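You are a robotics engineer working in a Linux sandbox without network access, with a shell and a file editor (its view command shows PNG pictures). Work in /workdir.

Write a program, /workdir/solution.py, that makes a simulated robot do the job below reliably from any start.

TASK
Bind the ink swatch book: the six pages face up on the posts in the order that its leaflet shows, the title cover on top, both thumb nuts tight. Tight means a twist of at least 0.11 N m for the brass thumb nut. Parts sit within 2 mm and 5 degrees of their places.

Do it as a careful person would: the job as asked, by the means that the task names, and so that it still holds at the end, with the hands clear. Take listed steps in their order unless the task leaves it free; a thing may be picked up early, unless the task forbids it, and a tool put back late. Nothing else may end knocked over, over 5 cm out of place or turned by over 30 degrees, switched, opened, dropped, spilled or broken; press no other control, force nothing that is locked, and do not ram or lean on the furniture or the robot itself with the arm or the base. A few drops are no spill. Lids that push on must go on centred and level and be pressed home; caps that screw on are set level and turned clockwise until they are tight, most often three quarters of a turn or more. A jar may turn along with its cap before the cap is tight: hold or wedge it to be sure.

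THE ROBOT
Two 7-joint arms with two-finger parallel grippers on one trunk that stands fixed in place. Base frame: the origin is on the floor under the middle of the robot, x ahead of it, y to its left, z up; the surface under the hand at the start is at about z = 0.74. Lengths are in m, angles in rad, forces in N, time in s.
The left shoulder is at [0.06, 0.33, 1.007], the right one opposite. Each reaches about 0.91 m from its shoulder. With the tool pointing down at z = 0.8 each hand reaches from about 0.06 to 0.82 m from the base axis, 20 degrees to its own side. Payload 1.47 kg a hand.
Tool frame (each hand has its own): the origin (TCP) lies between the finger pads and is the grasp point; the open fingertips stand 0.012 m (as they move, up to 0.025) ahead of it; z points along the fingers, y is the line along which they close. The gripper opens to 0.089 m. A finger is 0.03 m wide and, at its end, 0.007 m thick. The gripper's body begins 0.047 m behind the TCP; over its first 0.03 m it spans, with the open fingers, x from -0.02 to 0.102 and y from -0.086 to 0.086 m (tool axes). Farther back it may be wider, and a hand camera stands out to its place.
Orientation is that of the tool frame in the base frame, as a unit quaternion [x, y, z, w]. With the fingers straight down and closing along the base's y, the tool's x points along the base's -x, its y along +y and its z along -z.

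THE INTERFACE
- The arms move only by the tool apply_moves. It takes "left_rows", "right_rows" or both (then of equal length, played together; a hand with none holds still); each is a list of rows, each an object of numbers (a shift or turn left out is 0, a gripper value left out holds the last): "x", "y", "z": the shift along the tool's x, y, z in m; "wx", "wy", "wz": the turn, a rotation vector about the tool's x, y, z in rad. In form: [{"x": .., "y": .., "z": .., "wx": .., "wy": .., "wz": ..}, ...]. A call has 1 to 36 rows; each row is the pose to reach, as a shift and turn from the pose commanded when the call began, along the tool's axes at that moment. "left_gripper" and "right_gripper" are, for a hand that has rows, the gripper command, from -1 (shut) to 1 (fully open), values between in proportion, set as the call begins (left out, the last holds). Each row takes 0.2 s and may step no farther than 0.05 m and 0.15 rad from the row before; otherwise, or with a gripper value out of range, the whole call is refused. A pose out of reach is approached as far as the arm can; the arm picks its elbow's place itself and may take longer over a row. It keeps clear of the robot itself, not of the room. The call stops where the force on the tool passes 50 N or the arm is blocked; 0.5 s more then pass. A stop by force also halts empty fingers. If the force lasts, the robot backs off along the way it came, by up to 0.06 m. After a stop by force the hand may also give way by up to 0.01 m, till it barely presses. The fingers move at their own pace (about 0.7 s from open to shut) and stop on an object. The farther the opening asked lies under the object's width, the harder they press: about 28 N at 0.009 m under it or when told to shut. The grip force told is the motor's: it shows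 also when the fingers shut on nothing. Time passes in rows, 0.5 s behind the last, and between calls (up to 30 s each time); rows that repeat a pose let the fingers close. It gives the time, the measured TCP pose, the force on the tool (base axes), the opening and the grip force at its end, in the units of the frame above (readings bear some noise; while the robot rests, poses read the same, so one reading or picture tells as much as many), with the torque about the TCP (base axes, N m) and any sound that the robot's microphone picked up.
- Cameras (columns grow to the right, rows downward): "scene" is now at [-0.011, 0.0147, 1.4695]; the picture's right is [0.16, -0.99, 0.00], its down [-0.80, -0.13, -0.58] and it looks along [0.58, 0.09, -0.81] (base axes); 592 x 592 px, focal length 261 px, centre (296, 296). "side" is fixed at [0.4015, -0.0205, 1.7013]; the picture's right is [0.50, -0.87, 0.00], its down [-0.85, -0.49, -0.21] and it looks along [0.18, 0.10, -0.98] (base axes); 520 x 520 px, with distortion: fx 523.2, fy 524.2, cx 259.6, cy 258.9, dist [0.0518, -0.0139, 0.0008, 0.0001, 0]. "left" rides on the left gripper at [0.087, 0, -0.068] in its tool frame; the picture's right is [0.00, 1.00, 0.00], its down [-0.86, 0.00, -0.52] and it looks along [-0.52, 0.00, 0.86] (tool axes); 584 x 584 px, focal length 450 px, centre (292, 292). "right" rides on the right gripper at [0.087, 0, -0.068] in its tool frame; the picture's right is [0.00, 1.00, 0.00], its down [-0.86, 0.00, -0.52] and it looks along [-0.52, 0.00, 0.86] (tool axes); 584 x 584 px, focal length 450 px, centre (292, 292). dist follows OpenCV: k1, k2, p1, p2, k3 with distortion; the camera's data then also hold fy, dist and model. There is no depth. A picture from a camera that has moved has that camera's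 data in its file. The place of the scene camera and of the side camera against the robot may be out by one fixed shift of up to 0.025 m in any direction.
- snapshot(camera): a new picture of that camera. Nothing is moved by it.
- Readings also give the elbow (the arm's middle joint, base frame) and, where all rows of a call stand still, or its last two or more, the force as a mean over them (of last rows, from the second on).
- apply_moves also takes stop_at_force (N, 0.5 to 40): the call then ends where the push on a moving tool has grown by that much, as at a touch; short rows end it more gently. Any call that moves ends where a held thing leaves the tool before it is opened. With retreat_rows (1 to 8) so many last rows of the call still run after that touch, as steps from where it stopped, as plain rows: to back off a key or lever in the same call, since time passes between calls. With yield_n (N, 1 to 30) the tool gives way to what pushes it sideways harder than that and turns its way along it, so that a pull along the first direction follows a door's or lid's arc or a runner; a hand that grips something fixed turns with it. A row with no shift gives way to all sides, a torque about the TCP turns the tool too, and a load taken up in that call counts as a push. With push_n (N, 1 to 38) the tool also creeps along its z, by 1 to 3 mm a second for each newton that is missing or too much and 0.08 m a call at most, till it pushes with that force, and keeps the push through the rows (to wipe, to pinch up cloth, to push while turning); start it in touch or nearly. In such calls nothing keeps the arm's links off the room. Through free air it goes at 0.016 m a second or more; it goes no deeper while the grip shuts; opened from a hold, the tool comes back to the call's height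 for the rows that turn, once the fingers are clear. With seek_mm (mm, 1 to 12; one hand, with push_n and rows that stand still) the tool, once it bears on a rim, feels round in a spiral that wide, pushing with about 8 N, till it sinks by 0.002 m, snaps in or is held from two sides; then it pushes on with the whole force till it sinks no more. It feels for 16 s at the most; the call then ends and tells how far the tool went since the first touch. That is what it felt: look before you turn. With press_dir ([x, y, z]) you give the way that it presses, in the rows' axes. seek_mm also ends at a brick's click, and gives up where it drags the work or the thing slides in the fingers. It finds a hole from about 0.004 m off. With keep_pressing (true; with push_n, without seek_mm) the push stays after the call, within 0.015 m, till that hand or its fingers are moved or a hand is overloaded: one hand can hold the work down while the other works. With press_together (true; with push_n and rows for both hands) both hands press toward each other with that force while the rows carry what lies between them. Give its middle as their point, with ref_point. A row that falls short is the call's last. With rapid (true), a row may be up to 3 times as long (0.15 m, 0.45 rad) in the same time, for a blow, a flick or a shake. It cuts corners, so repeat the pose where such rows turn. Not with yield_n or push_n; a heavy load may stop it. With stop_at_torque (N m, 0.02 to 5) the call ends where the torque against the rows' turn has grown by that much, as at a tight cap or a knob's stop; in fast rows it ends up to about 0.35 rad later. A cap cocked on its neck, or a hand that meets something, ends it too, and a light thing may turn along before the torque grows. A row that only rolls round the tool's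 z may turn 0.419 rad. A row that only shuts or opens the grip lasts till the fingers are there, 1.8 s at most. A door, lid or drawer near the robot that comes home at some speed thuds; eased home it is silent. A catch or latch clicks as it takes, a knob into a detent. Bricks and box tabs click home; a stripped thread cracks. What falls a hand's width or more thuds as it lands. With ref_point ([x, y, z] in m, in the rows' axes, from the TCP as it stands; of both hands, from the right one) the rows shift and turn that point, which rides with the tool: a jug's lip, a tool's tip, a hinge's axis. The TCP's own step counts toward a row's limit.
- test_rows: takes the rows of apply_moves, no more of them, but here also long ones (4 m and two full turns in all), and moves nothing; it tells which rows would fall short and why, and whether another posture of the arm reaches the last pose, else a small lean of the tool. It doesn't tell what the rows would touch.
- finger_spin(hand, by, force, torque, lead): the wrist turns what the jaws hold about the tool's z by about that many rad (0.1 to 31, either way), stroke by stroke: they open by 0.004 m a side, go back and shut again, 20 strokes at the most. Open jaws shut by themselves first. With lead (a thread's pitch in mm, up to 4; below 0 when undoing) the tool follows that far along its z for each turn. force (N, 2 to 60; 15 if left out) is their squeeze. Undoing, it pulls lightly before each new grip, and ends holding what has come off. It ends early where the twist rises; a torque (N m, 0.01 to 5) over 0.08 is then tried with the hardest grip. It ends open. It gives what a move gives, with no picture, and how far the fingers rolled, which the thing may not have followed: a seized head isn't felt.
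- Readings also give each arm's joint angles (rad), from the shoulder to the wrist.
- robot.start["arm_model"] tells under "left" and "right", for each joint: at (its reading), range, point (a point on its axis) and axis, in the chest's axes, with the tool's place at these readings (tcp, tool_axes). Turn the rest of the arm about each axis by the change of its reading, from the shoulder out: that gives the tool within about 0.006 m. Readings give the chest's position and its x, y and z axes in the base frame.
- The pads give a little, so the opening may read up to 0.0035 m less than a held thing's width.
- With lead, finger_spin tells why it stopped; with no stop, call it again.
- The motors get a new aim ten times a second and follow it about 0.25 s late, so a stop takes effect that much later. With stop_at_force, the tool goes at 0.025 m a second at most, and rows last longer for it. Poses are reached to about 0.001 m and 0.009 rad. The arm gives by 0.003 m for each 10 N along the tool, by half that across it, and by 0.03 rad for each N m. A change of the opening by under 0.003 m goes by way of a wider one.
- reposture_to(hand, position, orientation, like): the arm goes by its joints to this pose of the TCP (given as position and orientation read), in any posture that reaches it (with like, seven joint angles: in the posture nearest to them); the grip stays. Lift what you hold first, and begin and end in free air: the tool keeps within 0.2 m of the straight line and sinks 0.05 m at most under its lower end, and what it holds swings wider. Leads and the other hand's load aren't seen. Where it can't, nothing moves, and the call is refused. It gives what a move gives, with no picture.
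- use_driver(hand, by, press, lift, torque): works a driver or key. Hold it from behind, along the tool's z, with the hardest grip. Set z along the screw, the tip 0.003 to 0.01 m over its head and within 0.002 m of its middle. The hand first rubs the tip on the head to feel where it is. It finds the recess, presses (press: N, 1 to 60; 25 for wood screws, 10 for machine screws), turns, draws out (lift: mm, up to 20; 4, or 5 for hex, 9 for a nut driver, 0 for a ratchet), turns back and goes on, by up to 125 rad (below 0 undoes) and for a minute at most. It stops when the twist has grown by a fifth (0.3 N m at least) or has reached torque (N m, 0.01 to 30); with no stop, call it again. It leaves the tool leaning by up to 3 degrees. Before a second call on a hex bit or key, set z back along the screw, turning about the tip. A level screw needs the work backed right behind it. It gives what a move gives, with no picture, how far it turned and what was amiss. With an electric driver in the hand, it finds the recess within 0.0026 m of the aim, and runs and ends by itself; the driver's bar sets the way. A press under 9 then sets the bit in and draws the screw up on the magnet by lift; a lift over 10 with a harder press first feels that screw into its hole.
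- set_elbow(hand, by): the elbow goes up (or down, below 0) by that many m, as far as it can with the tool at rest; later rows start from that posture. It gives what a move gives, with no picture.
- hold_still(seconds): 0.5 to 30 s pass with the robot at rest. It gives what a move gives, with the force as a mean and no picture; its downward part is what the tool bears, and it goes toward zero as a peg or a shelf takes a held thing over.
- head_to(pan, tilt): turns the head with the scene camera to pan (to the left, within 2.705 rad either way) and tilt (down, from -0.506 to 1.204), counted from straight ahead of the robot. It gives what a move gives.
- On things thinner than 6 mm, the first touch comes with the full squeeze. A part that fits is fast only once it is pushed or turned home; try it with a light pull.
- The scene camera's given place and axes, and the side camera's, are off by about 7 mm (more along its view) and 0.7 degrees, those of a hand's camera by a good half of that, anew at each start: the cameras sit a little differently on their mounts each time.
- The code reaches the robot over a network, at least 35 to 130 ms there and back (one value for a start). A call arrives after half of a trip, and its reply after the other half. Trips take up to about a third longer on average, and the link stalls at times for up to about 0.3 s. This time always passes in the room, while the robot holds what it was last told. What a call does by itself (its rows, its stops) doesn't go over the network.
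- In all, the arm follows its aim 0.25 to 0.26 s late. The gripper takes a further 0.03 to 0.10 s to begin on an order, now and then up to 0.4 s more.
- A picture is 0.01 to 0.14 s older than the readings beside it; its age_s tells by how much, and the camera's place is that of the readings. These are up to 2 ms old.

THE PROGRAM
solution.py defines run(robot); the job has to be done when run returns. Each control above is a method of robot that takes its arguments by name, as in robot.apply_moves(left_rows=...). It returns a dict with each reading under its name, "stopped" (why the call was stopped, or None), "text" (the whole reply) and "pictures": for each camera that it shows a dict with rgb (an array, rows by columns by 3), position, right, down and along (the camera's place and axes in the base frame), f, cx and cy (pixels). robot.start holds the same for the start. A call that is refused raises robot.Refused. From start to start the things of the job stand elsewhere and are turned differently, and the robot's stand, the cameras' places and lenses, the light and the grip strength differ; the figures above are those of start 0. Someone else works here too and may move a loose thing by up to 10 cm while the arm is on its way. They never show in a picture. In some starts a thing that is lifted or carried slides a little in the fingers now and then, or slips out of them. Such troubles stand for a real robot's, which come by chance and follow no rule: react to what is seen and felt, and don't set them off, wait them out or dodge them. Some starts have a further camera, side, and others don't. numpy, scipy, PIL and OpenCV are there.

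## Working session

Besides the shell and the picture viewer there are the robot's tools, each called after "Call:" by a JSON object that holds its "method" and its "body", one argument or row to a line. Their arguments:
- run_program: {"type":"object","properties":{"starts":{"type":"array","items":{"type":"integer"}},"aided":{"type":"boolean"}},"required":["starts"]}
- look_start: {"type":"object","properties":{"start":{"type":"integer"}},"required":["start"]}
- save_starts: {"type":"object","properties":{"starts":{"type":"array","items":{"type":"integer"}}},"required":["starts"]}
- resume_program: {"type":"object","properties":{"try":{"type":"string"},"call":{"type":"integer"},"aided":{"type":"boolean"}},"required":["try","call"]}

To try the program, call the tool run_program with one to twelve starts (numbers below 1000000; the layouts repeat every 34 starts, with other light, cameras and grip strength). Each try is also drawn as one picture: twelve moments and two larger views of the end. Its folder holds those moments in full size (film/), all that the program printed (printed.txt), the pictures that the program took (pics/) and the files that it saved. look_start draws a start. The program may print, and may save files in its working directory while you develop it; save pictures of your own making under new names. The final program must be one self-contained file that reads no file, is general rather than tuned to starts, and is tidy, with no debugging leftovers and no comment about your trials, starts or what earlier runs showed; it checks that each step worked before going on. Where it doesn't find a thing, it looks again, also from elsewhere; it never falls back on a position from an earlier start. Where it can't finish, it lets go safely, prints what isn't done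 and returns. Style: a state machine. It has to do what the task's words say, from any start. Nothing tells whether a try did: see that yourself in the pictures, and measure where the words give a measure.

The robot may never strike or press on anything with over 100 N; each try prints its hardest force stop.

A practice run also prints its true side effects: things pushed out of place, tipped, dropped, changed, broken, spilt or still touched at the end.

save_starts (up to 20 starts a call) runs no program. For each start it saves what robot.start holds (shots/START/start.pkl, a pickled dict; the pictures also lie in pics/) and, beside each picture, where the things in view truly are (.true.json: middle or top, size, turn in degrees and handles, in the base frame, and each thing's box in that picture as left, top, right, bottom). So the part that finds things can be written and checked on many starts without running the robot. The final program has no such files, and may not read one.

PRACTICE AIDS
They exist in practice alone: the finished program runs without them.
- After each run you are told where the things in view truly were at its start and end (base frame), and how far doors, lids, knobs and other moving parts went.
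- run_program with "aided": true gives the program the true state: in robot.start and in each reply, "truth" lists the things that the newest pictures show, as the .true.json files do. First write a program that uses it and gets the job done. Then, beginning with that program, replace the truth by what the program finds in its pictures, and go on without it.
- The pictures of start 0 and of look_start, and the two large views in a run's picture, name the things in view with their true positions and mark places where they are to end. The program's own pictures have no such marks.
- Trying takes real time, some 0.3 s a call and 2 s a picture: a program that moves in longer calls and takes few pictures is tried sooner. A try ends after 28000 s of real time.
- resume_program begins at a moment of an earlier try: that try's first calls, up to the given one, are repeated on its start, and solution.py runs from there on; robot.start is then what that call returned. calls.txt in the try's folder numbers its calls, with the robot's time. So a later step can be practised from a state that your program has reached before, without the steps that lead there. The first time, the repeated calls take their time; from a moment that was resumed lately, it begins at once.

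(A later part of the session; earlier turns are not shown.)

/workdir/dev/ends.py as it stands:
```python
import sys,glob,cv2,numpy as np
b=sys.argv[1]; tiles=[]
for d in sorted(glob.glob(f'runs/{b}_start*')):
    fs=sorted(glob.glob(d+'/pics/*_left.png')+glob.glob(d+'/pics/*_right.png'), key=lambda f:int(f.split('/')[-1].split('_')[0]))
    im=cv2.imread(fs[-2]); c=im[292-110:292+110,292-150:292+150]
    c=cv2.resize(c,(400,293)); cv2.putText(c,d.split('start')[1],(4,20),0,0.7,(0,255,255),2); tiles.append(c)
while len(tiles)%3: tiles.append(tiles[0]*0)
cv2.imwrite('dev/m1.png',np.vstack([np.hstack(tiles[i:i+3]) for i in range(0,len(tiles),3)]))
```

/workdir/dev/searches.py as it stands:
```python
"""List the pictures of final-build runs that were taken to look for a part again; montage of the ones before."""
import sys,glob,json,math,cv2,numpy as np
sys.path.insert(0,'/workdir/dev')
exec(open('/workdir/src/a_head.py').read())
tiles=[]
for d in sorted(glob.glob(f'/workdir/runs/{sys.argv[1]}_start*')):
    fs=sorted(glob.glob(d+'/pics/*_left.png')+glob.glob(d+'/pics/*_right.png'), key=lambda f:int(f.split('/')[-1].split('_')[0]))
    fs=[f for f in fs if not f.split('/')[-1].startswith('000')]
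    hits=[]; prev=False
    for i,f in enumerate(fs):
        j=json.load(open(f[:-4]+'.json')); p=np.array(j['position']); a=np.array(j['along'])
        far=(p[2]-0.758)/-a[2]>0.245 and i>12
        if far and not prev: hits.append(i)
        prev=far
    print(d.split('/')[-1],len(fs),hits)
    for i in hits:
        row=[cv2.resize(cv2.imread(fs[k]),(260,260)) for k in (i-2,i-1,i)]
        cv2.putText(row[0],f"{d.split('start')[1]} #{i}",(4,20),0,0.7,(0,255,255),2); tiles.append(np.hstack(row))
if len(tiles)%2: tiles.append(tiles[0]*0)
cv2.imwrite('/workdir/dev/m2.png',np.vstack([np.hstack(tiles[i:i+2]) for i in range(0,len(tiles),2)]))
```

Call:
{"method": "run_program", "body": {
  "starts": [1384,1385,1386,1387,1388,1389,1390,1391,1392,1393]
}}

```text
start 1384: the program ran to its end; ended at 1083 s after 416 calls; force stops 0; side effects: none; picture: runs/037_start1384/film.png
truly, at the start (base frame, m): black swatch page middle [0.59, -0.18, 0.761], turned 3.0 degrees; purple swatch page middle [0.59, 0.135, 0.761], turned -2.0 degrees; blue swatch page middle [0.59, -0.265, 0.761], turned 178.0 degrees; teal swatch page middle [0.59, 0.305, 0.761], turned 1.0 degrees; green swatch page middle [0.59, 0.22, 0.761], turned -178.0 degrees; red swatch page middle [0.59, -0.095, 0.761], turned -3.0 degrees; title cover middle [0.71, 0.1, 0.761], turned -93.0 degrees; brass thumb nut middle [0.529, 0.027, 0.757], turned 168.0 degrees; brass thumb nut middle [0.722, 0.015, 0.757], turned -86.0 degrees; post cover middle [0.6, 0.02, 0.767], turned -90.0 degrees; grey project board middle [0.635, 0.02, 0.75], turned -90.0 degrees
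truly, at the end (base frame, m): black swatch page middle [0.6, 0.021, 0.756], turned -90.0 degrees; purple swatch page middle [0.6, 0.02, 0.759], turned -90.0 degrees; blue swatch page middle [0.6, 0.02, 0.761], turned -90.0 degrees; teal swatch page middle [0.6, 0.021, 0.764], turned -90.0 degrees; green swatch page middle [0.6, 0.021, 0.766], turned -90.0 degrees; red swatch page middle [0.6, 0.021, 0.768], turned -90.0 degrees; title cover middle [0.6, 0.02, 0.771], turned -90.0 degrees; brass thumb nut middle [0.617, 0.052, 0.778], turned 112.0 degrees; brass thumb nut middle [0.617, -0.012, 0.778], turned -149.0 degrees; address label middle [0.575, 0.71, 0.815], turned -90.0 degrees; label feeder middle [0.616, 0.71, 0.777], turned -90.0 degrees; post cover middle [0.6, 0.02, 0.767], turned -91.0 degrees; grey project board middle [0.635, 0.02, 0.75], turned -90.0 degrees

start 1385: the program ran to its end; ended at 1055 s after 418 calls; force stops 0; side effects: none; picture: runs/037_start1385/film.png
truly, at the start (base frame, m): black swatch page middle [0.54, -0.08, 0.761], turned 3.0 degrees; purple swatch page middle [0.54, 0.235, 0.761], turned -2.0 degrees; blue swatch page middle [0.54, -0.165, 0.761], turned 178.0 degrees; teal swatch page middle [0.54, 0.405, 0.761], turned 1.0 degrees; green swatch page middle [0.54, 0.32, 0.761], turned -178.0 degrees; red swatch page middle [0.54, 0.005, 0.761], turned -3.0 degrees; title cover middle [0.66, 0.2, 0.761], turned -93.0 degrees; brass thumb nut middle [0.465, 0.178, 0.757], turned -7.0 degrees; brass thumb nut middle [0.523, -0.246, 0.745], turned 44.0 degrees; post cover middle [0.55, 0.12, 0.767], turned -90.0 degrees; grey project board middle [0.585, 0.12, 0.75], turned -90.0 degrees
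truly, at the end (base frame, m): black swatch page middle [0.55, 0.12, 0.756], turned -90.0 degrees; purple swatch page middle [0.55, 0.12, 0.759], turned -90.0 degrees; blue swatch page middle [0.55, 0.12, 0.761], turned -90.0 degrees; teal swatch page middle [0.55, 0.12, 0.764], turned -90.0 degrees; green swatch page middle [0.55, 0.12, 0.766], turned -90.0 degrees; red swatch page middle [0.55, 0.12, 0.768], turned -90.0 degrees; title cover middle [0.55, 0.12, 0.771], turned -90.0 degrees; brass thumb nut middle [0.567, 0.152, 0.778], turned -56.0 degrees; brass thumb nut middle [0.567, 0.088, 0.778], turned -10.0 degrees; address label middle [0.526, 0.81, 0.815], turned -90.0 degrees; label feeder middle [0.566, 0.81, 0.777], turned -90.0 degrees; post cover middle [0.55, 0.12, 0.767], turned -91.0 degrees; grey project board middle [0.585, 0.12, 0.75], turned -90.0 degrees

start 1386: the program ran to its end; ended at 1247 s after 469 calls; force stops 0; side effects: none; picture: runs/037_start1386/film.png
truly, at the start (base frame, m): black swatch page middle [0.54, -0.23, 0.761], turned 3.0 degrees; purple swatch page middle [0.54, 0.085, 0.761], turned -2.0 degrees; blue swatch page middle [0.54, -0.315, 0.761], turned 178.0 degrees; teal swatch page middle [0.54, 0.255, 0.761], turned 1.0 degrees; green swatch page middle [0.54, 0.17, 0.761], turned -178.0 degrees; red swatch page middle [0.54, -0.145, 0.761], turned -3.0 degrees; title cover middle [0.66, 0.05, 0.761], turned -93.0 degrees; brass thumb nut middle [0.665, -0.22, 0.757], turned -95.0 degrees; brass thumb nut middle [0.438, -0.376, 0.745], turned -84.0 degrees; post cover middle [0.55, -0.03, 0.767], turned -90.0 degrees; grey project board middle [0.585, -0.03, 0.75], turned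 -90.0 degrees
truly, at the end (base frame, m): black swatch page middle [0.551, -0.031, 0.756], turned -91.0 degrees; purple swatch page middle [0.55, -0.031, 0.759], turned -91.0 degrees; blue swatch page middle [0.55, -0.031, 0.761], turned -91.0 degrees; teal swatch page middle [0.55, -0.031, 0.764], turned -91.0 degrees; green swatch page middle [0.55, -0.03, 0.766], turned -91.0 degrees; red swatch page middle [0.55, -0.031, 0.768], turned -90.0 degrees; title cover middle [0.55, -0.031, 0.771], turned -90.0 degrees; brass thumb nut middle [0.567, -0.062, 0.778], turned -160.0 degrees; brass thumb nut middle [0.567, 0.002, 0.778], turned 179.0 degrees; address label middle [0.525, 0.66, 0.815], turned -90.0 degrees; label feeder middle [0.566, 0.66, 0.777], turned -90.0 degrees; post cover middle [0.55, -0.03, 0.767], turned -91.0 degrees; grey project board middle [0.585, -0.03, 0.75], turned -90.0 degrees; swatch book leaflet middle [0.852, -0.092, 0.873], turned -84.0 degrees

start 1387: the program ran to its end; ended at 1182 s after 496 calls; force stops 0; side effects: none; picture: runs/037_start1387/film.png
truly, at the start (base frame, m): black swatch page middle [0.54, -0.08, 0.761], turned 3.0 degrees; purple swatch page middle [0.54, 0.235, 0.761], turned -2.0 degrees; blue swatch page middle [0.54, -0.165, 0.761], turned 178.0 degrees; teal swatch page middle [0.54, 0.405, 0.761], turned 1.0 degrees; green swatch page middle [0.54, 0.32, 0.761], turned -178.0 degrees; red swatch page middle [0.54, 0.005, 0.761], turned -3.0 degrees; title cover middle [0.66, 0.2, 0.761], turned -93.0 degrees; brass thumb nut middle [0.674, 0.037, 0.757], turned -164.0 degrees; brass thumb nut middle [0.49, 0.165, 0.757], turned 24.0 degrees; address label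 middle [0.526, 0.81, 0.815], turned -90.0 degrees; label feeder middle [0.566, 0.81, 0.777], turned -90.0 degrees; post cover middle [0.55, 0.12, 0.767], turned -90.0 degrees; grey project board middle [0.585, 0.12, 0.75], turned -90.0 degrees
truly, at the end (base frame, m): black swatch page middle [0.55, 0.12, 0.756], turned -90.0 degrees; purple swatch page middle [0.549, 0.121, 0.759], turned -90.0 degrees; blue swatch page middle [0.549, 0.121, 0.761], turned -90.0 degrees; teal swatch page middle [0.549, 0.121, 0.764], turned -90.0 degrees; green swatch page middle [0.55, 0.121, 0.766], turned -91.0 degrees; red swatch page middle [0.549, 0.121, 0.768], turned -90.0 degrees; title cover middle [0.549, 0.121, 0.771], turned -90.0 degrees; brass thumb nut middle [0.566, 0.088, 0.778], turned -52.0 degrees; brass thumb nut middle [0.567, 0.152, 0.778], turned -49.0 degrees; address label middle [0.526, 0.81, 0.815], turned -90.0 degrees; label feeder middle [0.566, 0.81, 0.777], turned -90.0 degrees; post cover middle [0.55, 0.121, 0.767], turned -90.0 degrees; grey project board middle [0.585, 0.12, 0.75], turned -90.0 degrees

start 1388: the program ran to its end; ended at 1106 s after 465 calls; force stops 0; side effects: none; picture: runs/037_start1388/film.png
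truly, at the start (base frame, m): black swatch page middle [0.54, -0.23, 0.761], turned 3.0 degrees; purple swatch page middle [0.54, 0.085, 0.761], turned -2.0 degrees; blue swatch page middle [0.54, -0.315, 0.761], turned 178.0 degrees; teal swatch page middle [0.54, 0.255, 0.761], turned 1.0 degrees; green swatch page middle [0.54, 0.17, 0.761], turned -178.0 degrees; red swatch page middle [0.54, -0.145, 0.761], turned -3.0 degrees; title cover middle [0.66, 0.05, 0.761], turned -93.0 degrees; brass thumb nut middle [0.685, -0.075, 0.757], turned -109.0 degrees; brass thumb nut middle [0.435, -0.115, 0.745], turned 144.0 degrees; post cover middle [0.55, -0.03, 0.767], turned -90.0 degrees; grey project board middle [0.585, -0.03, 0.75], turned -90.0 degrees
truly, at the end (base frame, m): black swatch page middle [0.55, -0.03, 0.756], turned -90.0 degrees; purple swatch page middle [0.55, -0.031, 0.759], turned -90.0 degrees; blue swatch page middle [0.55, -0.031, 0.761], turned -90.0 degrees; teal swatch page middle [0.55, -0.031, 0.764], turned -90.0 degrees; green swatch page middle [0.55, -0.03, 0.766], turned -90.0 degrees; red swatch page middle [0.55, -0.031, 0.768], turned -90.0 degrees; title cover middle [0.55, -0.031, 0.771], turned -90.0 degrees; brass thumb nut middle [0.567, 0.002, 0.778], turned -151.0 degrees; brass thumb nut middle [0.567, -0.062, 0.778], turned -110.0 degrees; address label middle [0.525, 0.66, 0.815], turned -90.0 degrees; label feeder middle [0.566, 0.66, 0.777], turned -90.0 degrees; post cover middle [0.55, -0.03, 0.767], turned -91.0 degrees; grey project board middle [0.585, -0.03, 0.75], turned -90.0 degrees

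start 1389: the program ran to its end; ended at 1102 s after 423 calls; force stops 0; side effects: none; picture: runs/037_start1389/film.png
truly, at the start (base frame, m): black swatch page middle [0.69, -0.13, 0.761], turned 3.0 degrees; purple swatch page middle [0.69, 0.185, 0.761], turned -2.0 degrees; blue swatch page middle [0.69, -0.215, 0.761], turned 178.0 degrees; teal swatch page middle [0.69, 0.355, 0.761], turned 1.0 degrees; green swatch page middle [0.69, 0.27, 0.761], turned -178.0 degrees; red swatch page middle [0.69, -0.045, 0.761], turned -3.0 degrees; title cover middle [0.81, 0.15, 0.761], turned -93.0 degrees; brass thumb nut middle [0.78, -0.165, 0.757], turned -40.0 degrees; brass thumb nut middle [0.618, -0.227, 0.757], turned -90.0 degrees; post cover middle [0.7, 0.07, 0.767], turned -90.0 degrees; grey project board middle [0.735, 0.07, 0.75], turned -90.0 degrees
truly, at the end (base frame, m): black swatch page middle [0.7, 0.07, 0.756], turned -90.0 degrees; purple swatch page middle [0.7, 0.07, 0.759], turned -90.0 degrees; blue swatch page middle [0.7, 0.071, 0.761], turned -90.0 degrees; teal swatch page middle [0.7, 0.071, 0.764], turned -90.0 degrees; green swatch page middle [0.701, 0.071, 0.766], turned -91.0 degrees; red swatch page middle [0.7, 0.071, 0.768], turned -90.0 degrees; title cover middle [0.7, 0.071, 0.771], turned -91.0 degrees; brass thumb nut middle [0.717, 0.102, 0.778], turned -126.0 degrees; brass thumb nut middle [0.717, 0.038, 0.778], turned 133.0 degrees; address label middle [0.676, 0.76, 0.815], turned -90.0 degrees; label feeder middle [0.716, 0.76, 0.777], turned -90.0 degrees

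start 1390: the program ran to its end; ended at 1113 s after 496 calls; force stops 0; side effects: none; picture: runs/037_start1390/film.png
truly, at the start (base frame, m): black swatch page middle [0.59, -0.13, 0.761], turned 3.0 degrees; purple swatch page middle [0.59, 0.185, 0.761], turned -2.0 degrees; blue swatch page middle [0.59, -0.215, 0.761], turned 178.0 degrees; teal swatch page middle [0.59, 0.355, 0.761], turned 1.0 degrees; green swatch page middle [0.59, 0.27, 0.761], turned -178.0 degrees; red swatch page middle [0.59, -0.045, 0.761], turned -3.0 degrees; title cover middle [0.71, 0.15, 0.761], turned -93.0 degrees; brass thumb nut middle [0.741, 0.02, 0.757], turned 168.0 degrees; brass thumb nut middle [0.772, 0.139, 0.745], turned -36.0 degrees; post cover middle [0.6, 0.07, 0.767], turned -90.0 degrees; grey project board middle [0.635, 0.07, 0.75], turned -90.0 degrees
truly, at the end (base frame, m): black swatch page middle [0.6, 0.069, 0.756], turned -90.0 degrees; purple swatch page middle [0.6, 0.07, 0.759], turned -91.0 degrees; blue swatch page middle [0.6, 0.069, 0.761], turned -90.0 degrees; teal swatch page middle [0.6, 0.07, 0.764], turned -90.0 degrees; green swatch page middle [0.6, 0.069, 0.766], turned -90.0 degrees; red swatch page middle [0.601, 0.07, 0.768], turned -90.0 degrees; title cover middle [0.6, 0.07, 0.771], turned -90.0 degrees; brass thumb nut middle [0.617, 0.102, 0.778], turned 127.0 degrees; brass thumb nut middle [0.617, 0.038, 0.778], turned -80.0 degrees; address label middle [0.576, 0.76, 0.815], turned -90.0 degrees; label feeder middle [0.616, 0.76, 0.777], turned -90.0 degrees; post cover middle [0.6, 0.07, 0.767], turned -91.0 degrees; grey project board middle [0.635, 0.07, 0.75], turned -90.0 degrees

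start 1391: the program ran to its end; ended at 1106 s after 457 calls; force stops 0; side effects: none; picture: runs/037_start1391/film.png
truly, at the start (base frame, m): black swatch page middle [0.54, -0.13, 0.761], turned 3.0 degrees; purple swatch page middle [0.54, 0.185, 0.761], turned -2.0 degrees; blue swatch page middle [0.54, -0.215, 0.761], turned 178.0 degrees; teal swatch page middle [0.54, 0.355, 0.761], turned 1.0 degrees; green swatch page middle [0.54, 0.27, 0.761], turned -178.0 degrees; red swatch page middle [0.54, -0.045, 0.761], turned -3.0 degrees; title cover middle [0.66, 0.15, 0.761], turned -93.0 degrees; brass thumb nut middle [0.454, -0.018, 0.75], turned -90.0 degrees; brass thumb nut middle [0.685, -0.088, 0.757], turned -144.0 degrees; post cover middle [0.55, 0.07, 0.767], turned -90.0 degrees; grey project board middle [0.585, 0.07, 0.75], turned -90.0 degrees
truly, at the end (base frame, m): black swatch page middle [0.55, 0.071, 0.756], turned -90.0 degrees; purple swatch page middle [0.55, 0.071, 0.759], turned -90.0 degrees; blue swatch page middle [0.55, 0.071, 0.761], turned -90.0 degrees; teal swatch page middle [0.55, 0.071, 0.764], turned -90.0 degrees; green swatch page middle [0.549, 0.071, 0.766], turned -91.0 degrees; red swatch page middle [0.55, 0.071, 0.768], turned -90.0 degrees; title cover middle [0.549, 0.071, 0.771], turned -91.0 degrees; brass thumb nut middle [0.567, 0.038, 0.778], turned -95.0 degrees; brass thumb nut middle [0.567, 0.102, 0.778], turned 171.0 degrees; address label middle [0.526, 0.76, 0.815], turned -90.0 degrees; label feeder middle [0.566, 0.76, 0.777], turned -90.0 degrees; swatch book leaflet middle [0.829, -0.002, 0.873], turned -88.0 degrees; post cover middle [0.55, 0.07, 0.767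], turned -91.0 degrees; grey project board middle [0.585, 0.07, 0.75], turned -90.0 degrees

start 1392: the program ran to its end; ended at 995 s after 386 calls; force stops 0; side effects: none; picture: runs/037_start1392/film.png
truly, at the start (base frame, m): black swatch page middle [0.54, -0.18, 0.761], turned 3.0 degrees; purple swatch page middle [0.54, 0.135, 0.761], turned -2.0 degrees; blue swatch page middle [0.54, -0.265, 0.761], turned 178.0 degrees; teal swatch page middle [0.54, 0.305, 0.761], turned 1.0 degrees; green swatch page middle [0.54, 0.22, 0.761], turned -178.0 degrees; red swatch page middle [0.54, -0.095, 0.761], turned -3.0 degrees; title cover middle [0.66, 0.1, 0.761], turned -93.0 degrees; brass thumb nut middle [0.642, -0.254, 0.757], turned 59.0 degrees; brass thumb nut middle [0.696, -0.086, 0.757], turned 28.0 degrees; post cover middle [0.55, 0.02, 0.767], turned -90.0 degrees; grey project board middle [0.585, 0.02, 0.75], turned -90.0 degrees
truly, at the end (base frame, m): black swatch page middle [0.55, 0.02, 0.756], turned -90.0 degrees; purple swatch page middle [0.55, 0.021, 0.759], turned -90.0 degrees; blue swatch page middle [0.551, 0.021, 0.761], turned -90.0 degrees; teal swatch page middle [0.55, 0.021, 0.764], turned -90.0 degrees; green swatch page middle [0.55, 0.02, 0.766], turned -90.0 degrees; red swatch page middle [0.55, 0.021, 0.768], turned -90.0 degrees; title cover middle [0.55, 0.02, 0.771], turned -90.0 degrees; brass thumb nut middle [0.567, -0.012, 0.778], turned 3.0 degrees; brass thumb nut middle [0.567, 0.052, 0.778], turned -22.0 degrees; address label middle [0.525, 0.71, 0.815], turned -90.0 degrees; label feeder middle [0.566, 0.71, 0.777], turned -90.0 degrees; post cover middle [0.55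, 0.02, 0.767], turned -91.0 degrees; grey project board middle [0.585, 0.02, 0.75], turned -90.0 degrees

start 1393: the program ran to its end; ended at 1152 s after 446 calls; force stops 0; side effects: none; picture: runs/037_start1393/film.png
truly, at the start (base frame, m): black swatch page middle [0.59, -0.23, 0.761], turned 3.0 degrees; purple swatch page middle [0.59, 0.085, 0.761], turned -2.0 degrees; blue swatch page middle [0.59, -0.315, 0.761], turned 178.0 degrees; teal swatch page middle [0.59, 0.255, 0.761], turned 1.0 degrees; green swatch page middle [0.59, 0.17, 0.761], turned -178.0 degrees; red swatch page middle [0.59, -0.145, 0.761], turned -3.0 degrees; title cover middle [0.71, 0.05, 0.761], turned -93.0 degrees; brass thumb nut middle [0.734, -0.249, 0.757], turned -177.0 degrees; brass thumb nut middle [0.525, -0.088, 0.757], turned -108.0 degrees; post cover middle [0.6, -0.03, 0.767], turned -90.0 degrees; grey project board middle [0.635, -0.03, 0.75], turned -90.0 degrees
truly, at the end (base frame, m): black swatch page middle [0.6, -0.03, 0.756], turned -90.0 degrees; purple swatch page middle [0.599, -0.031, 0.759], turned -91.0 degrees; blue swatch page middle [0.6, -0.03, 0.761], turned -92.0 degrees; teal swatch page middle [0.6, -0.03, 0.764], turned -91.0 degrees; green swatch page middle [0.6, -0.03, 0.766], turned -91.0 degrees; red swatch page middle [0.6, -0.03, 0.768], turned -91.0 degrees; title cover middle [0.6, -0.03, 0.771], turned -91.0 degrees; brass thumb nut middle [0.617, -0.062, 0.778], turned 128.0 degrees; brass thumb nut middle [0.617, 0.002, 0.778], turned -172.0 degrees; address label middle [0.575, 0.66, 0.815], turned -90.0 degrees; label feeder middle [0.616, 0.66, 0.777], turned -90.0 degrees; post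 cover middle [0.6, -0.03, 0.767], turned -91.0 degrees; grey project board middle [0.635, -0.03, 0.75], turned -90.0 degrees
```

```bash
cd /workdir && python3 dev/searches.py 035 && cp dev/m2.png /tmp/s035.png; python3 dev/searches.py 036 && cp dev/m2.png /tmp/s036.png; ls runs | tail -40; cat dev/losses.py
```

```text
035_start1360 130 [71, 99]
035_start1361 109 [43]
035_start1362 117 [86]
035_start1363 126 []
035_start1364 110 []
035_start1365 121 [60, 88]
035_start1366 115 []
035_start1367 118 []
035_start1368 117 [57, 84]
035_start1369 127 []
035_start1370 120 []
035_start1371 109 []
036_start1372 135 [44, 102]
036_start1373 114 []
036_start1374 116 []
036_start1375 109 []
036_start1376 129 [68, 71]
036_start1377 113 []
036_start1378 118 []
036_start1379 144 []
036_start1380 119 []
036_start1381 115 [57]
036_start1382 109 []
036_start1383 108 []
034_start457
034_start465
034_start471
034_start474
034_start479
034_start488
035_start1360
035_start1361
035_start1362
035_start1363
035_start1364
035_start1365
035_start1366
035_start1367
035_start1368
035_start1369
035_start1370
035_start1371
036_start1372
036_start1373
036_start1374
036_start1375
036_start1376
036_start1377
036_start1378
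036_start1379
036_start1380
036_start1381
036_start1382
036_start1383
037_start1384
037_start1385
037_start1386
037_start1387
037_start1388
037_start1389
037_start1390
037_start1391
037_start1392
037_start1393
import sys,re,glob
for d in sorted(glob.glob(f'/workdir/runs/{sys.argv[1]}*')):
    L=open(d+'/log.txt').read().split('\n'); plan=None; carried=0; out=[]
    for i,l in enumerate(L):
        if re.search('plan_(sheet|nut)_(grasp|rescue).*open',l): plan=l
        if re.search(r'gripper=-',l) and ' n1 ' in l: close=i; carried+=1
        if l.startswith('RECOVER') and re.search('left the tool|not seen in the hand',l):
            if L[i-1].startswith('      refit') and i-close>14: continue
            mv=[re.search(r'n(\d+) .* (y\S+ p\S+ r\S+) o([\d.]+) g(\d+)',m) for m in L[close:i] if 'apply_' in m]
            out.append(f"  {l.split()[1]} t{l.split()[2][1:]} "+re.sub(r'.*\] ','',plan.split('then')[0])+' | '+' '.join(f"n{m.group(1)}:o{float(m.group(3)):.0f}g{m.group(4)}" for m in mv[:6])+' '+mv[-1].group(2))
    if out: print(d.split('/')[-1]); print('\n'.join(out[:4]))
```

```bash
cd /workdir && python3 dev/ends.py 037; python3 dev/searches.py 037 && cp dev/m2.png /tmp/s037.png; cat runs/037_start*/printed.txt | head; echo ---; ls runs | cut -d_ -f1 | uniq -c; ls runs/037_start1384; head -30 runs/037_start1384/calls.txt
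```

```text
037_start1384 110 []
037_start1385 106 []
037_start1386 120 [87]
037_start1387 128 [87]
037_start1388 121 []
037_start1389 107 []
037_start1390 146 [78]
037_start1391 121 [83]
037_start1392 108 [41]
037_start1393 115 [19, 22, 86]
---
      1 003
      1 004
      1 005
      1 006
      1 007
      1 008
      2 009
     12 010
      2 011
      1 012
     12 013
      1 014
     12 015
     12 016
     10 017
     12 018
     12 019
     12 020
     12 021
     12 022
     12 023
     12 024
      6 025
      4 026
      6 027
     12 028
     12 029
     10 030
      8 031
     10 032
      8 033
      8 034
     12 035
     12 036
     10 037
calls.txt
film
film.png
pics
printed.txt
solution.py
1 4.1 s reposture_to
2 8.2 s reposture_to
3 8.3 s snapshot
4 9.5 s snapshot
5 12.6 s apply_moves
6 17.4 s apply_moves
7 17.5 s snapshot
8 20.6 s apply_moves
9 20.7 s snapshot
10 22.9 s apply_moves
11 23.0 s snapshot
12 26.5 s reposture_to
13 27.5 s apply_moves
14 27.6 s snapshot
15 30.8 s apply_moves
16 30.9 s snapshot
17 33.0 s apply_moves
18 33.0 s snapshot
19 40.6 s apply_moves
20 40.7 s snapshot
21 44.0 s apply_moves
22 44.0 s snapshot
23 47.1 s apply_moves
24 50.4 s apply_moves
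25 50.5 s snapshot
26 52.7 s apply_moves
27 52.8 s snapshot
28 55.7 s reposture_to
29 56.7 s apply_moves
30 56.8 s snapshot
```

View /workdir/dev/m1.png

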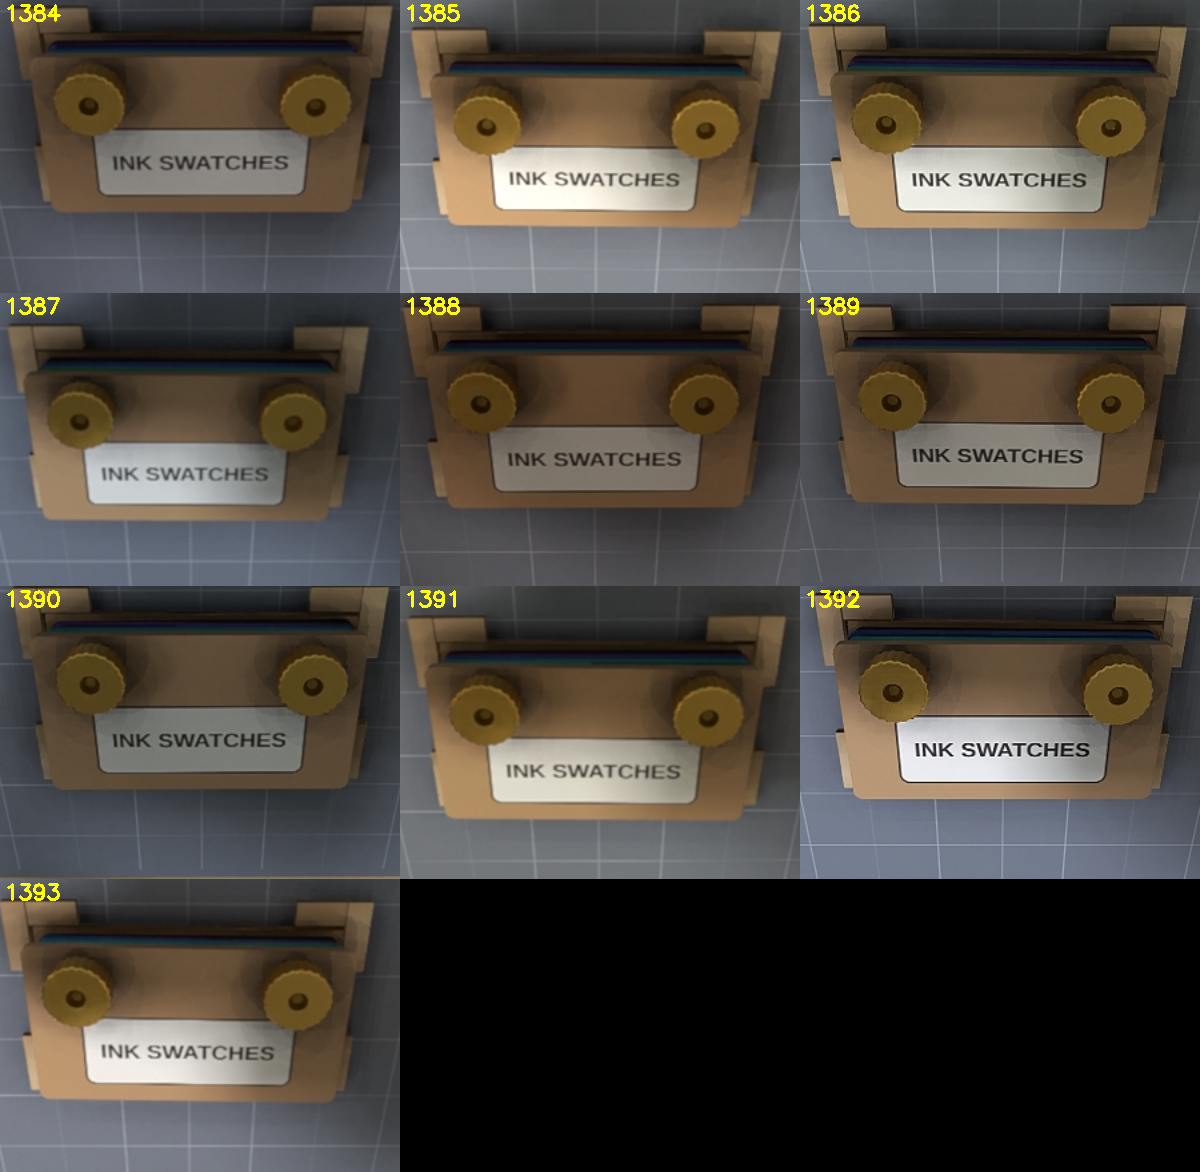

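View /tmp/s037.png

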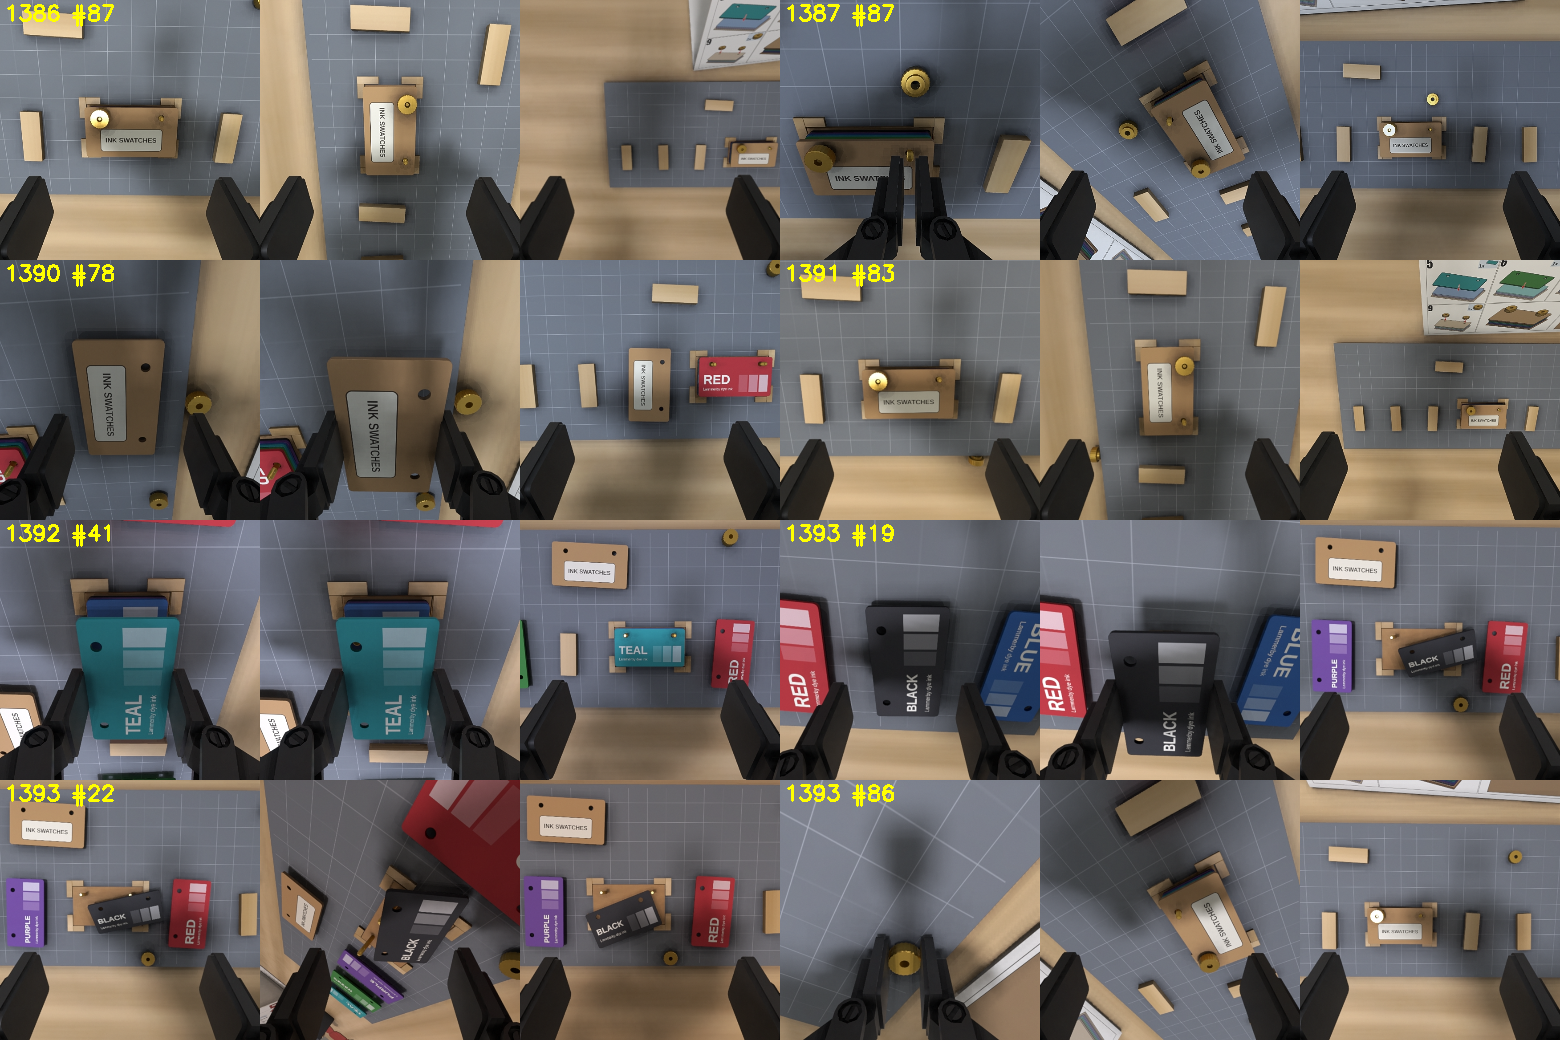

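View /tmp/s035.png

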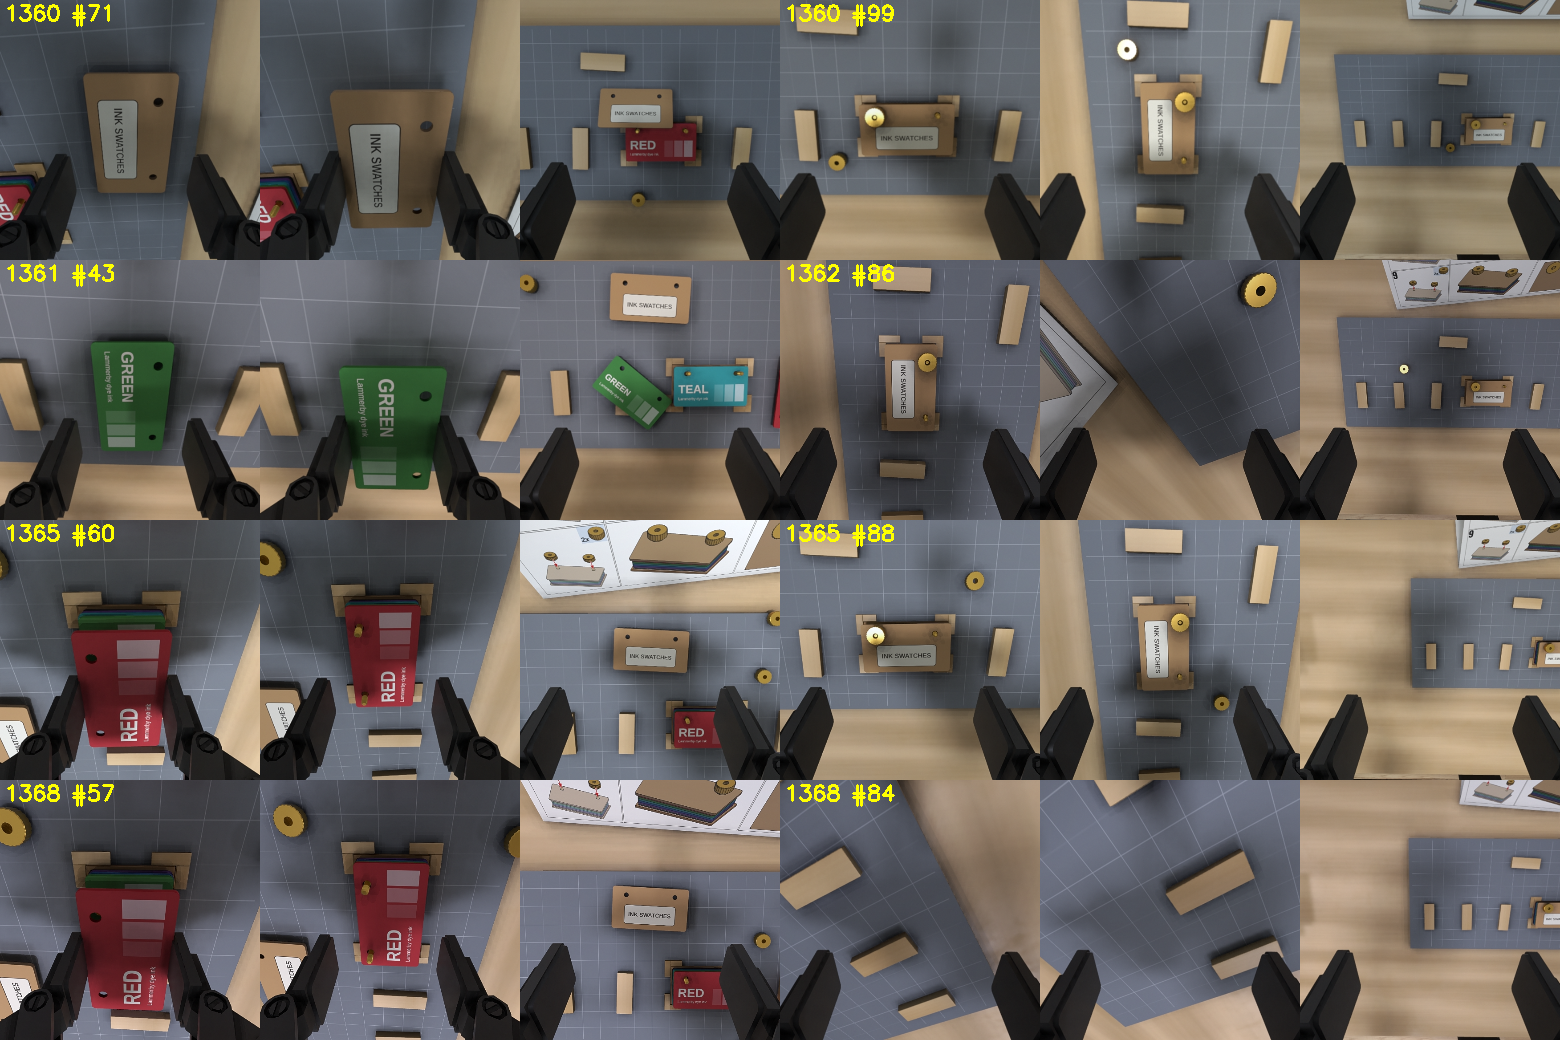

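View /tmp/s036.png

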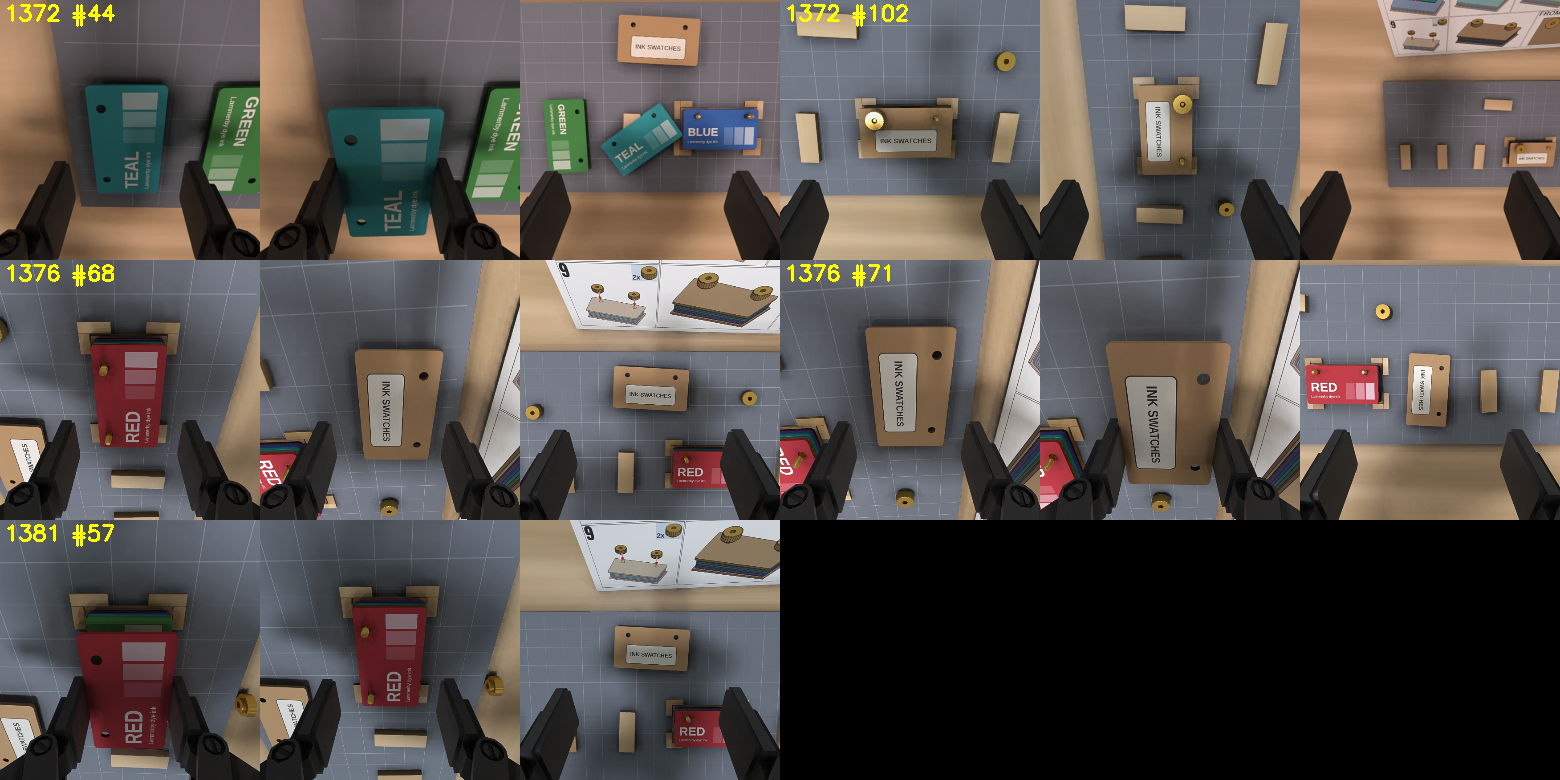

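```bash
cd /workdir && cat runs/03[567]_start*/calls.txt | cut -d' ' -f4- | sort | uniq -c | sort -rn | head -20; grep -n "def \|^class " solution.py | sed -n '1,400p' | awk -F: '{printf "%s:%s;", $1, $2} END {print ""}' | sed 's/  */ /g' | cut -c1-9000
```

```text
  10352 apply_moves
   4030 snapshot
    296 reposture_to
    195 finger_spin
     43 set_elbow
62:def wrap(angle);66:def unit(v);70:def turn(vector);74:def turn_vector(R);78:def swing(a, b);84:def upright_along(axis);89:def slope(direction);94:def heading(angle);98:def downward(yaw, pitch=0.0, roll=0.0);103:class Pose;106: def __init__(self, p, R=None);110: def __matmul__(self, other);113: def inverse(self);116: def place(self, points);119: def local(self, points);122: def shifted(self, by);125: def raised(self, by);128: def nudged(self, step);133: def yaw(self);137: def tilt(self);141:def level(p, yaw=0.0);145:def gap(a, b);153:def aim(target, distance, R);158:def tip_reach(opening);164:def sheet_size(name);168:def grid(xs, ys, zs);173:def finger_points(opening);194:class Kinematics;197: def __init__(self, model, chest);209: def forward(self, joints);218: def azimuth(self, pose);222: def solve(self, pose);241: def elbow(self, joints);244: def strain(self, joints);250:class Trouble(Exception);254:class Stuck(Trouble);258:class Hand;261: def __init__(self, rig, name);274: def other(self);277: def read(self, what);281: def opening(self);285: def pose(self);290: def look(self);296: def shift_frame(self, by);299: def act(self, control, **arguments);303: def play(self, poses, opening=None, **options);314: def spin_and_lean(self, pose);322: def between(self, start, goal, step);326: def poses(count);334: def move(self, *goals, step=0.04, settle=1, opening=None, **options);353: def travel(self, *goals, opening=None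);372: def lower(self, goal, force, gently=0.006);380: def holds(self, width);383: def set_opening(self, opening, **options);386: def reposture(self, goal, legs=1);403:class Rig;406: def __init__(self, robot);411: def act(self, control, **arguments);417:def sample(image, pixels);426:def blur(image, sigma);430:class View;433: def __init__(self, picture, hand);448: def tool(self);452: def camera(self);455: def mask_fingers(self);466: def pixels(self, points);470: def rays(self, pixels);474: def on_level(self, pixels, z);478: def shows(self, points);481: def flatten(self, image, plane, size, step);496:class Edges;503: def __init__(self, points, along, across, inside, kind);508: def fields(self);511: def __add__(self, other);514: def __getitem__(self, keep);517: def facing(self, eye);520: def silhouette(self, eye, thickness);525:def line_edges(a, b, across, inside, kind, spacing=0.002);530:def box_edges(x0, y0, x1, y1, inside, kind, corner=0.0015);537:def ring(count);542:def ring_edges(centre, radius, count, inside, kind);546:def wall_edges(foot, height, radius, eye, inside, kind, spacing=0.0012);554:class Part;557: def __init__(self, pose, slack);562: def edges(self, eye);567:class Match;570: def __init__(self, part, view, reach);600: def linearise(self);612:def adjust(parts, matches, widths, calibrate=None);644:def fit(parts, views, reaches=(8, 5, 3, 2), calibrate=None);651:def match_pattern(view, image, plane, extent, pattern, step, least, most, turns=range(0, 360, 10));670:def paint(bounds, step, boxes);690:def hue_and_saturation(rgb);695:def nearest_ink(rgb);703:class Sheet(Part);706: def __init__(self, name, pose, slack=ANYHOW);717: def edges(self, eye);720: def colour(self, view, x0, y0, x1, y1);725: def read_name(self, view);737:def refit_sheet(name, guess, views, in_view=0.55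);754:def find_sheets(view, planes, extent, names=(*INKS, TITLE));773:def measure_book(views, near);780:def book_support(view, pose);787:class PostCover(Part);790: def __init__(self, pose, slack, stack=0.0, bare=(True, True));796: def edges(self, eye);811:def refit_cover(guess, views, slack, stack, bare=(True, True));825:def cover_level(sheets);830:def find_cover(view, plane, extent);846:def largest_patch(mask, clear);855:def read_leaflet(view, plane);881:def leaflet_foot(views, board);899:def sight_passes(eye, points, solid);909:class Nut(Part);912: def __init__(self, pose, slack=LOOSE_NUT);916: def axis(self);919: def edges(self, eye);940:def brass_spots(view, z);957:def meeting_point(views, places);965:def best_nut(poses, views, slack, anchor=None);978:def measure_nut(views, near);1005:class Scene;1008: def __init__(self);1018: def set_board(self, cover);1023: def put_riser_under(self, sheet);1026: def threaded(self, sheet);1031: def nuts_near(self, place, radius);1034: def post_under(self, nut);1040: def nest(self);1045: def stack(self);1049: def post_top(self);1052: def post(self, index);1055: def seat(self, name);1059: def leaflet(self, lean);1063: def solids(self);1080: def heights(self, points, without=None);1090: def room(self, pose, openings, without=None);1096: def aside(self, point);1100: def effort(self, hand, pose);1114: def free_spots(self, radius);1136:def cheapest(options, assess);1148:def times_tried(pose, tried);1152:def pad_middle(pitch, height, opening);1159:def threading_pose(scene, hand, name, grip, width);1174:def plan_sheet_grasp(scene, sheet, hands, failed, daring, near=None);1188: def assess(hand, frame, side, pitch, skew, shift, play);1223:def push_costs(scene, sheet, shifts, flat);1231: def patch(pose, x, y, along=0.0);1234: def ground(points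);1251:def plan_push(scene, sheet, hands, earlier, least);1253: def assess(hand, R, point, way, length);1284:def nut_height(tilt);1290:def upright_pitch(axis);1295:def nut_on_post_pose(scene, hand, index, grip, room=FINGER_GAP);1309:def nut_rest_pose(scene, hand, grip, pitch);1311: def assess(spot, R);1327:def plan_nut_grasp(scene, nut, hands, index, failed);1336: def outcomes(held, x, depth);1340: def hang(pitch);1352: def assess(hand, R, point, then);1389:def plan_nut_rescue(scene, nut, hands, failed);1398: def assess(hand, tool, width, opening, pitch);1414:def round_nut(middle, R, angle=0.0);1421:def plan_turning(scene, hands, middle);1423: def assess(hand, lean);1431:def plan_nesting(scene, hands, title);1436: def assess(hand, R);1446:def sheet_rest_pose(scene, hand, name, grip, width);1451: def assess(place);1464:def viewpoint(scene, hands, target, distance, yaw, pitch);1466: def assess(hand, pose);1477:def travel_height(scene, hand, goal, points);1483:def at_least_at(pose, height);1487:def route(scene, hand, goal, points);1506:def elbow_may_stray(scene, hand, goal);1518:def route_by_joints(scene, hand, goal, points);1538:def overview_pose(x, y);1544:class Worker;1547: def __init__(self, robot);1553: def hands(self);1556: def go(self, goal, opening=None, load=NO_LOAD);1572: def park(self, hand);1577: def use(self, hand);1582: def look_at(self, target, distance, yaw, pitch=0.0, hands=None);1591: def looks_at(self, target, distance, angles, hands=None);1598: def overviews(self, near=None);1612: def sheets_in(self, view, lost=None);1624: def note_nuts(self, view, apart=0.02);1634: def calibrate(self);1664: def measure_cover(self, guess, slack, stack=0.0);1678: def measure_loose_nut(self, near);1695: def nut_on_post(self, index, views);1723:class Binder(Worker);1726: def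 __init__(self, robot);1747: def run(self);1752: def step(self, state);1764: def start_afresh(self);1769: def stand_by(self);1775: def survey(self);1795: def read_leaflet(self);1809: def calibrate_hand(self);1828: def choose(self);1849: def find_sheet(self);1864: def pick_sheet(self);1894: def push_sheet(self);1913: def close_on(self, grasp);1929: def see_held_sheet(self);1941: def sheet_load(self);1945: def thread_sheet(self);1968: def back_off(self);1974: def let_go(self);1981: def note_held_thing(self);1991: def lay_sheet_down(self);2000: def check_sheet(self);2023: def find_posts(self);2033: def press_sheet(self);2040: def assess(hand, R);2051: def find_nut(self);2076: def pick_nut(self);2113: def see_held_nut(self);2128: def nut_load(self);2131: def lay_nut_down(self);2142: def set_nut(self);2176: def reach_round_nut(self);2195: def turn_by_strokes(self, R, way);2199: def arc(end, step);2217: def spin_nut(self);2231: def tighten(self);2247: def find_book(self);2262: def nest_book(self);2283: def inspect(self);2294: def recover(self);2321: def give_up(self);2331: def clear(self);2338:def run(robot);
```

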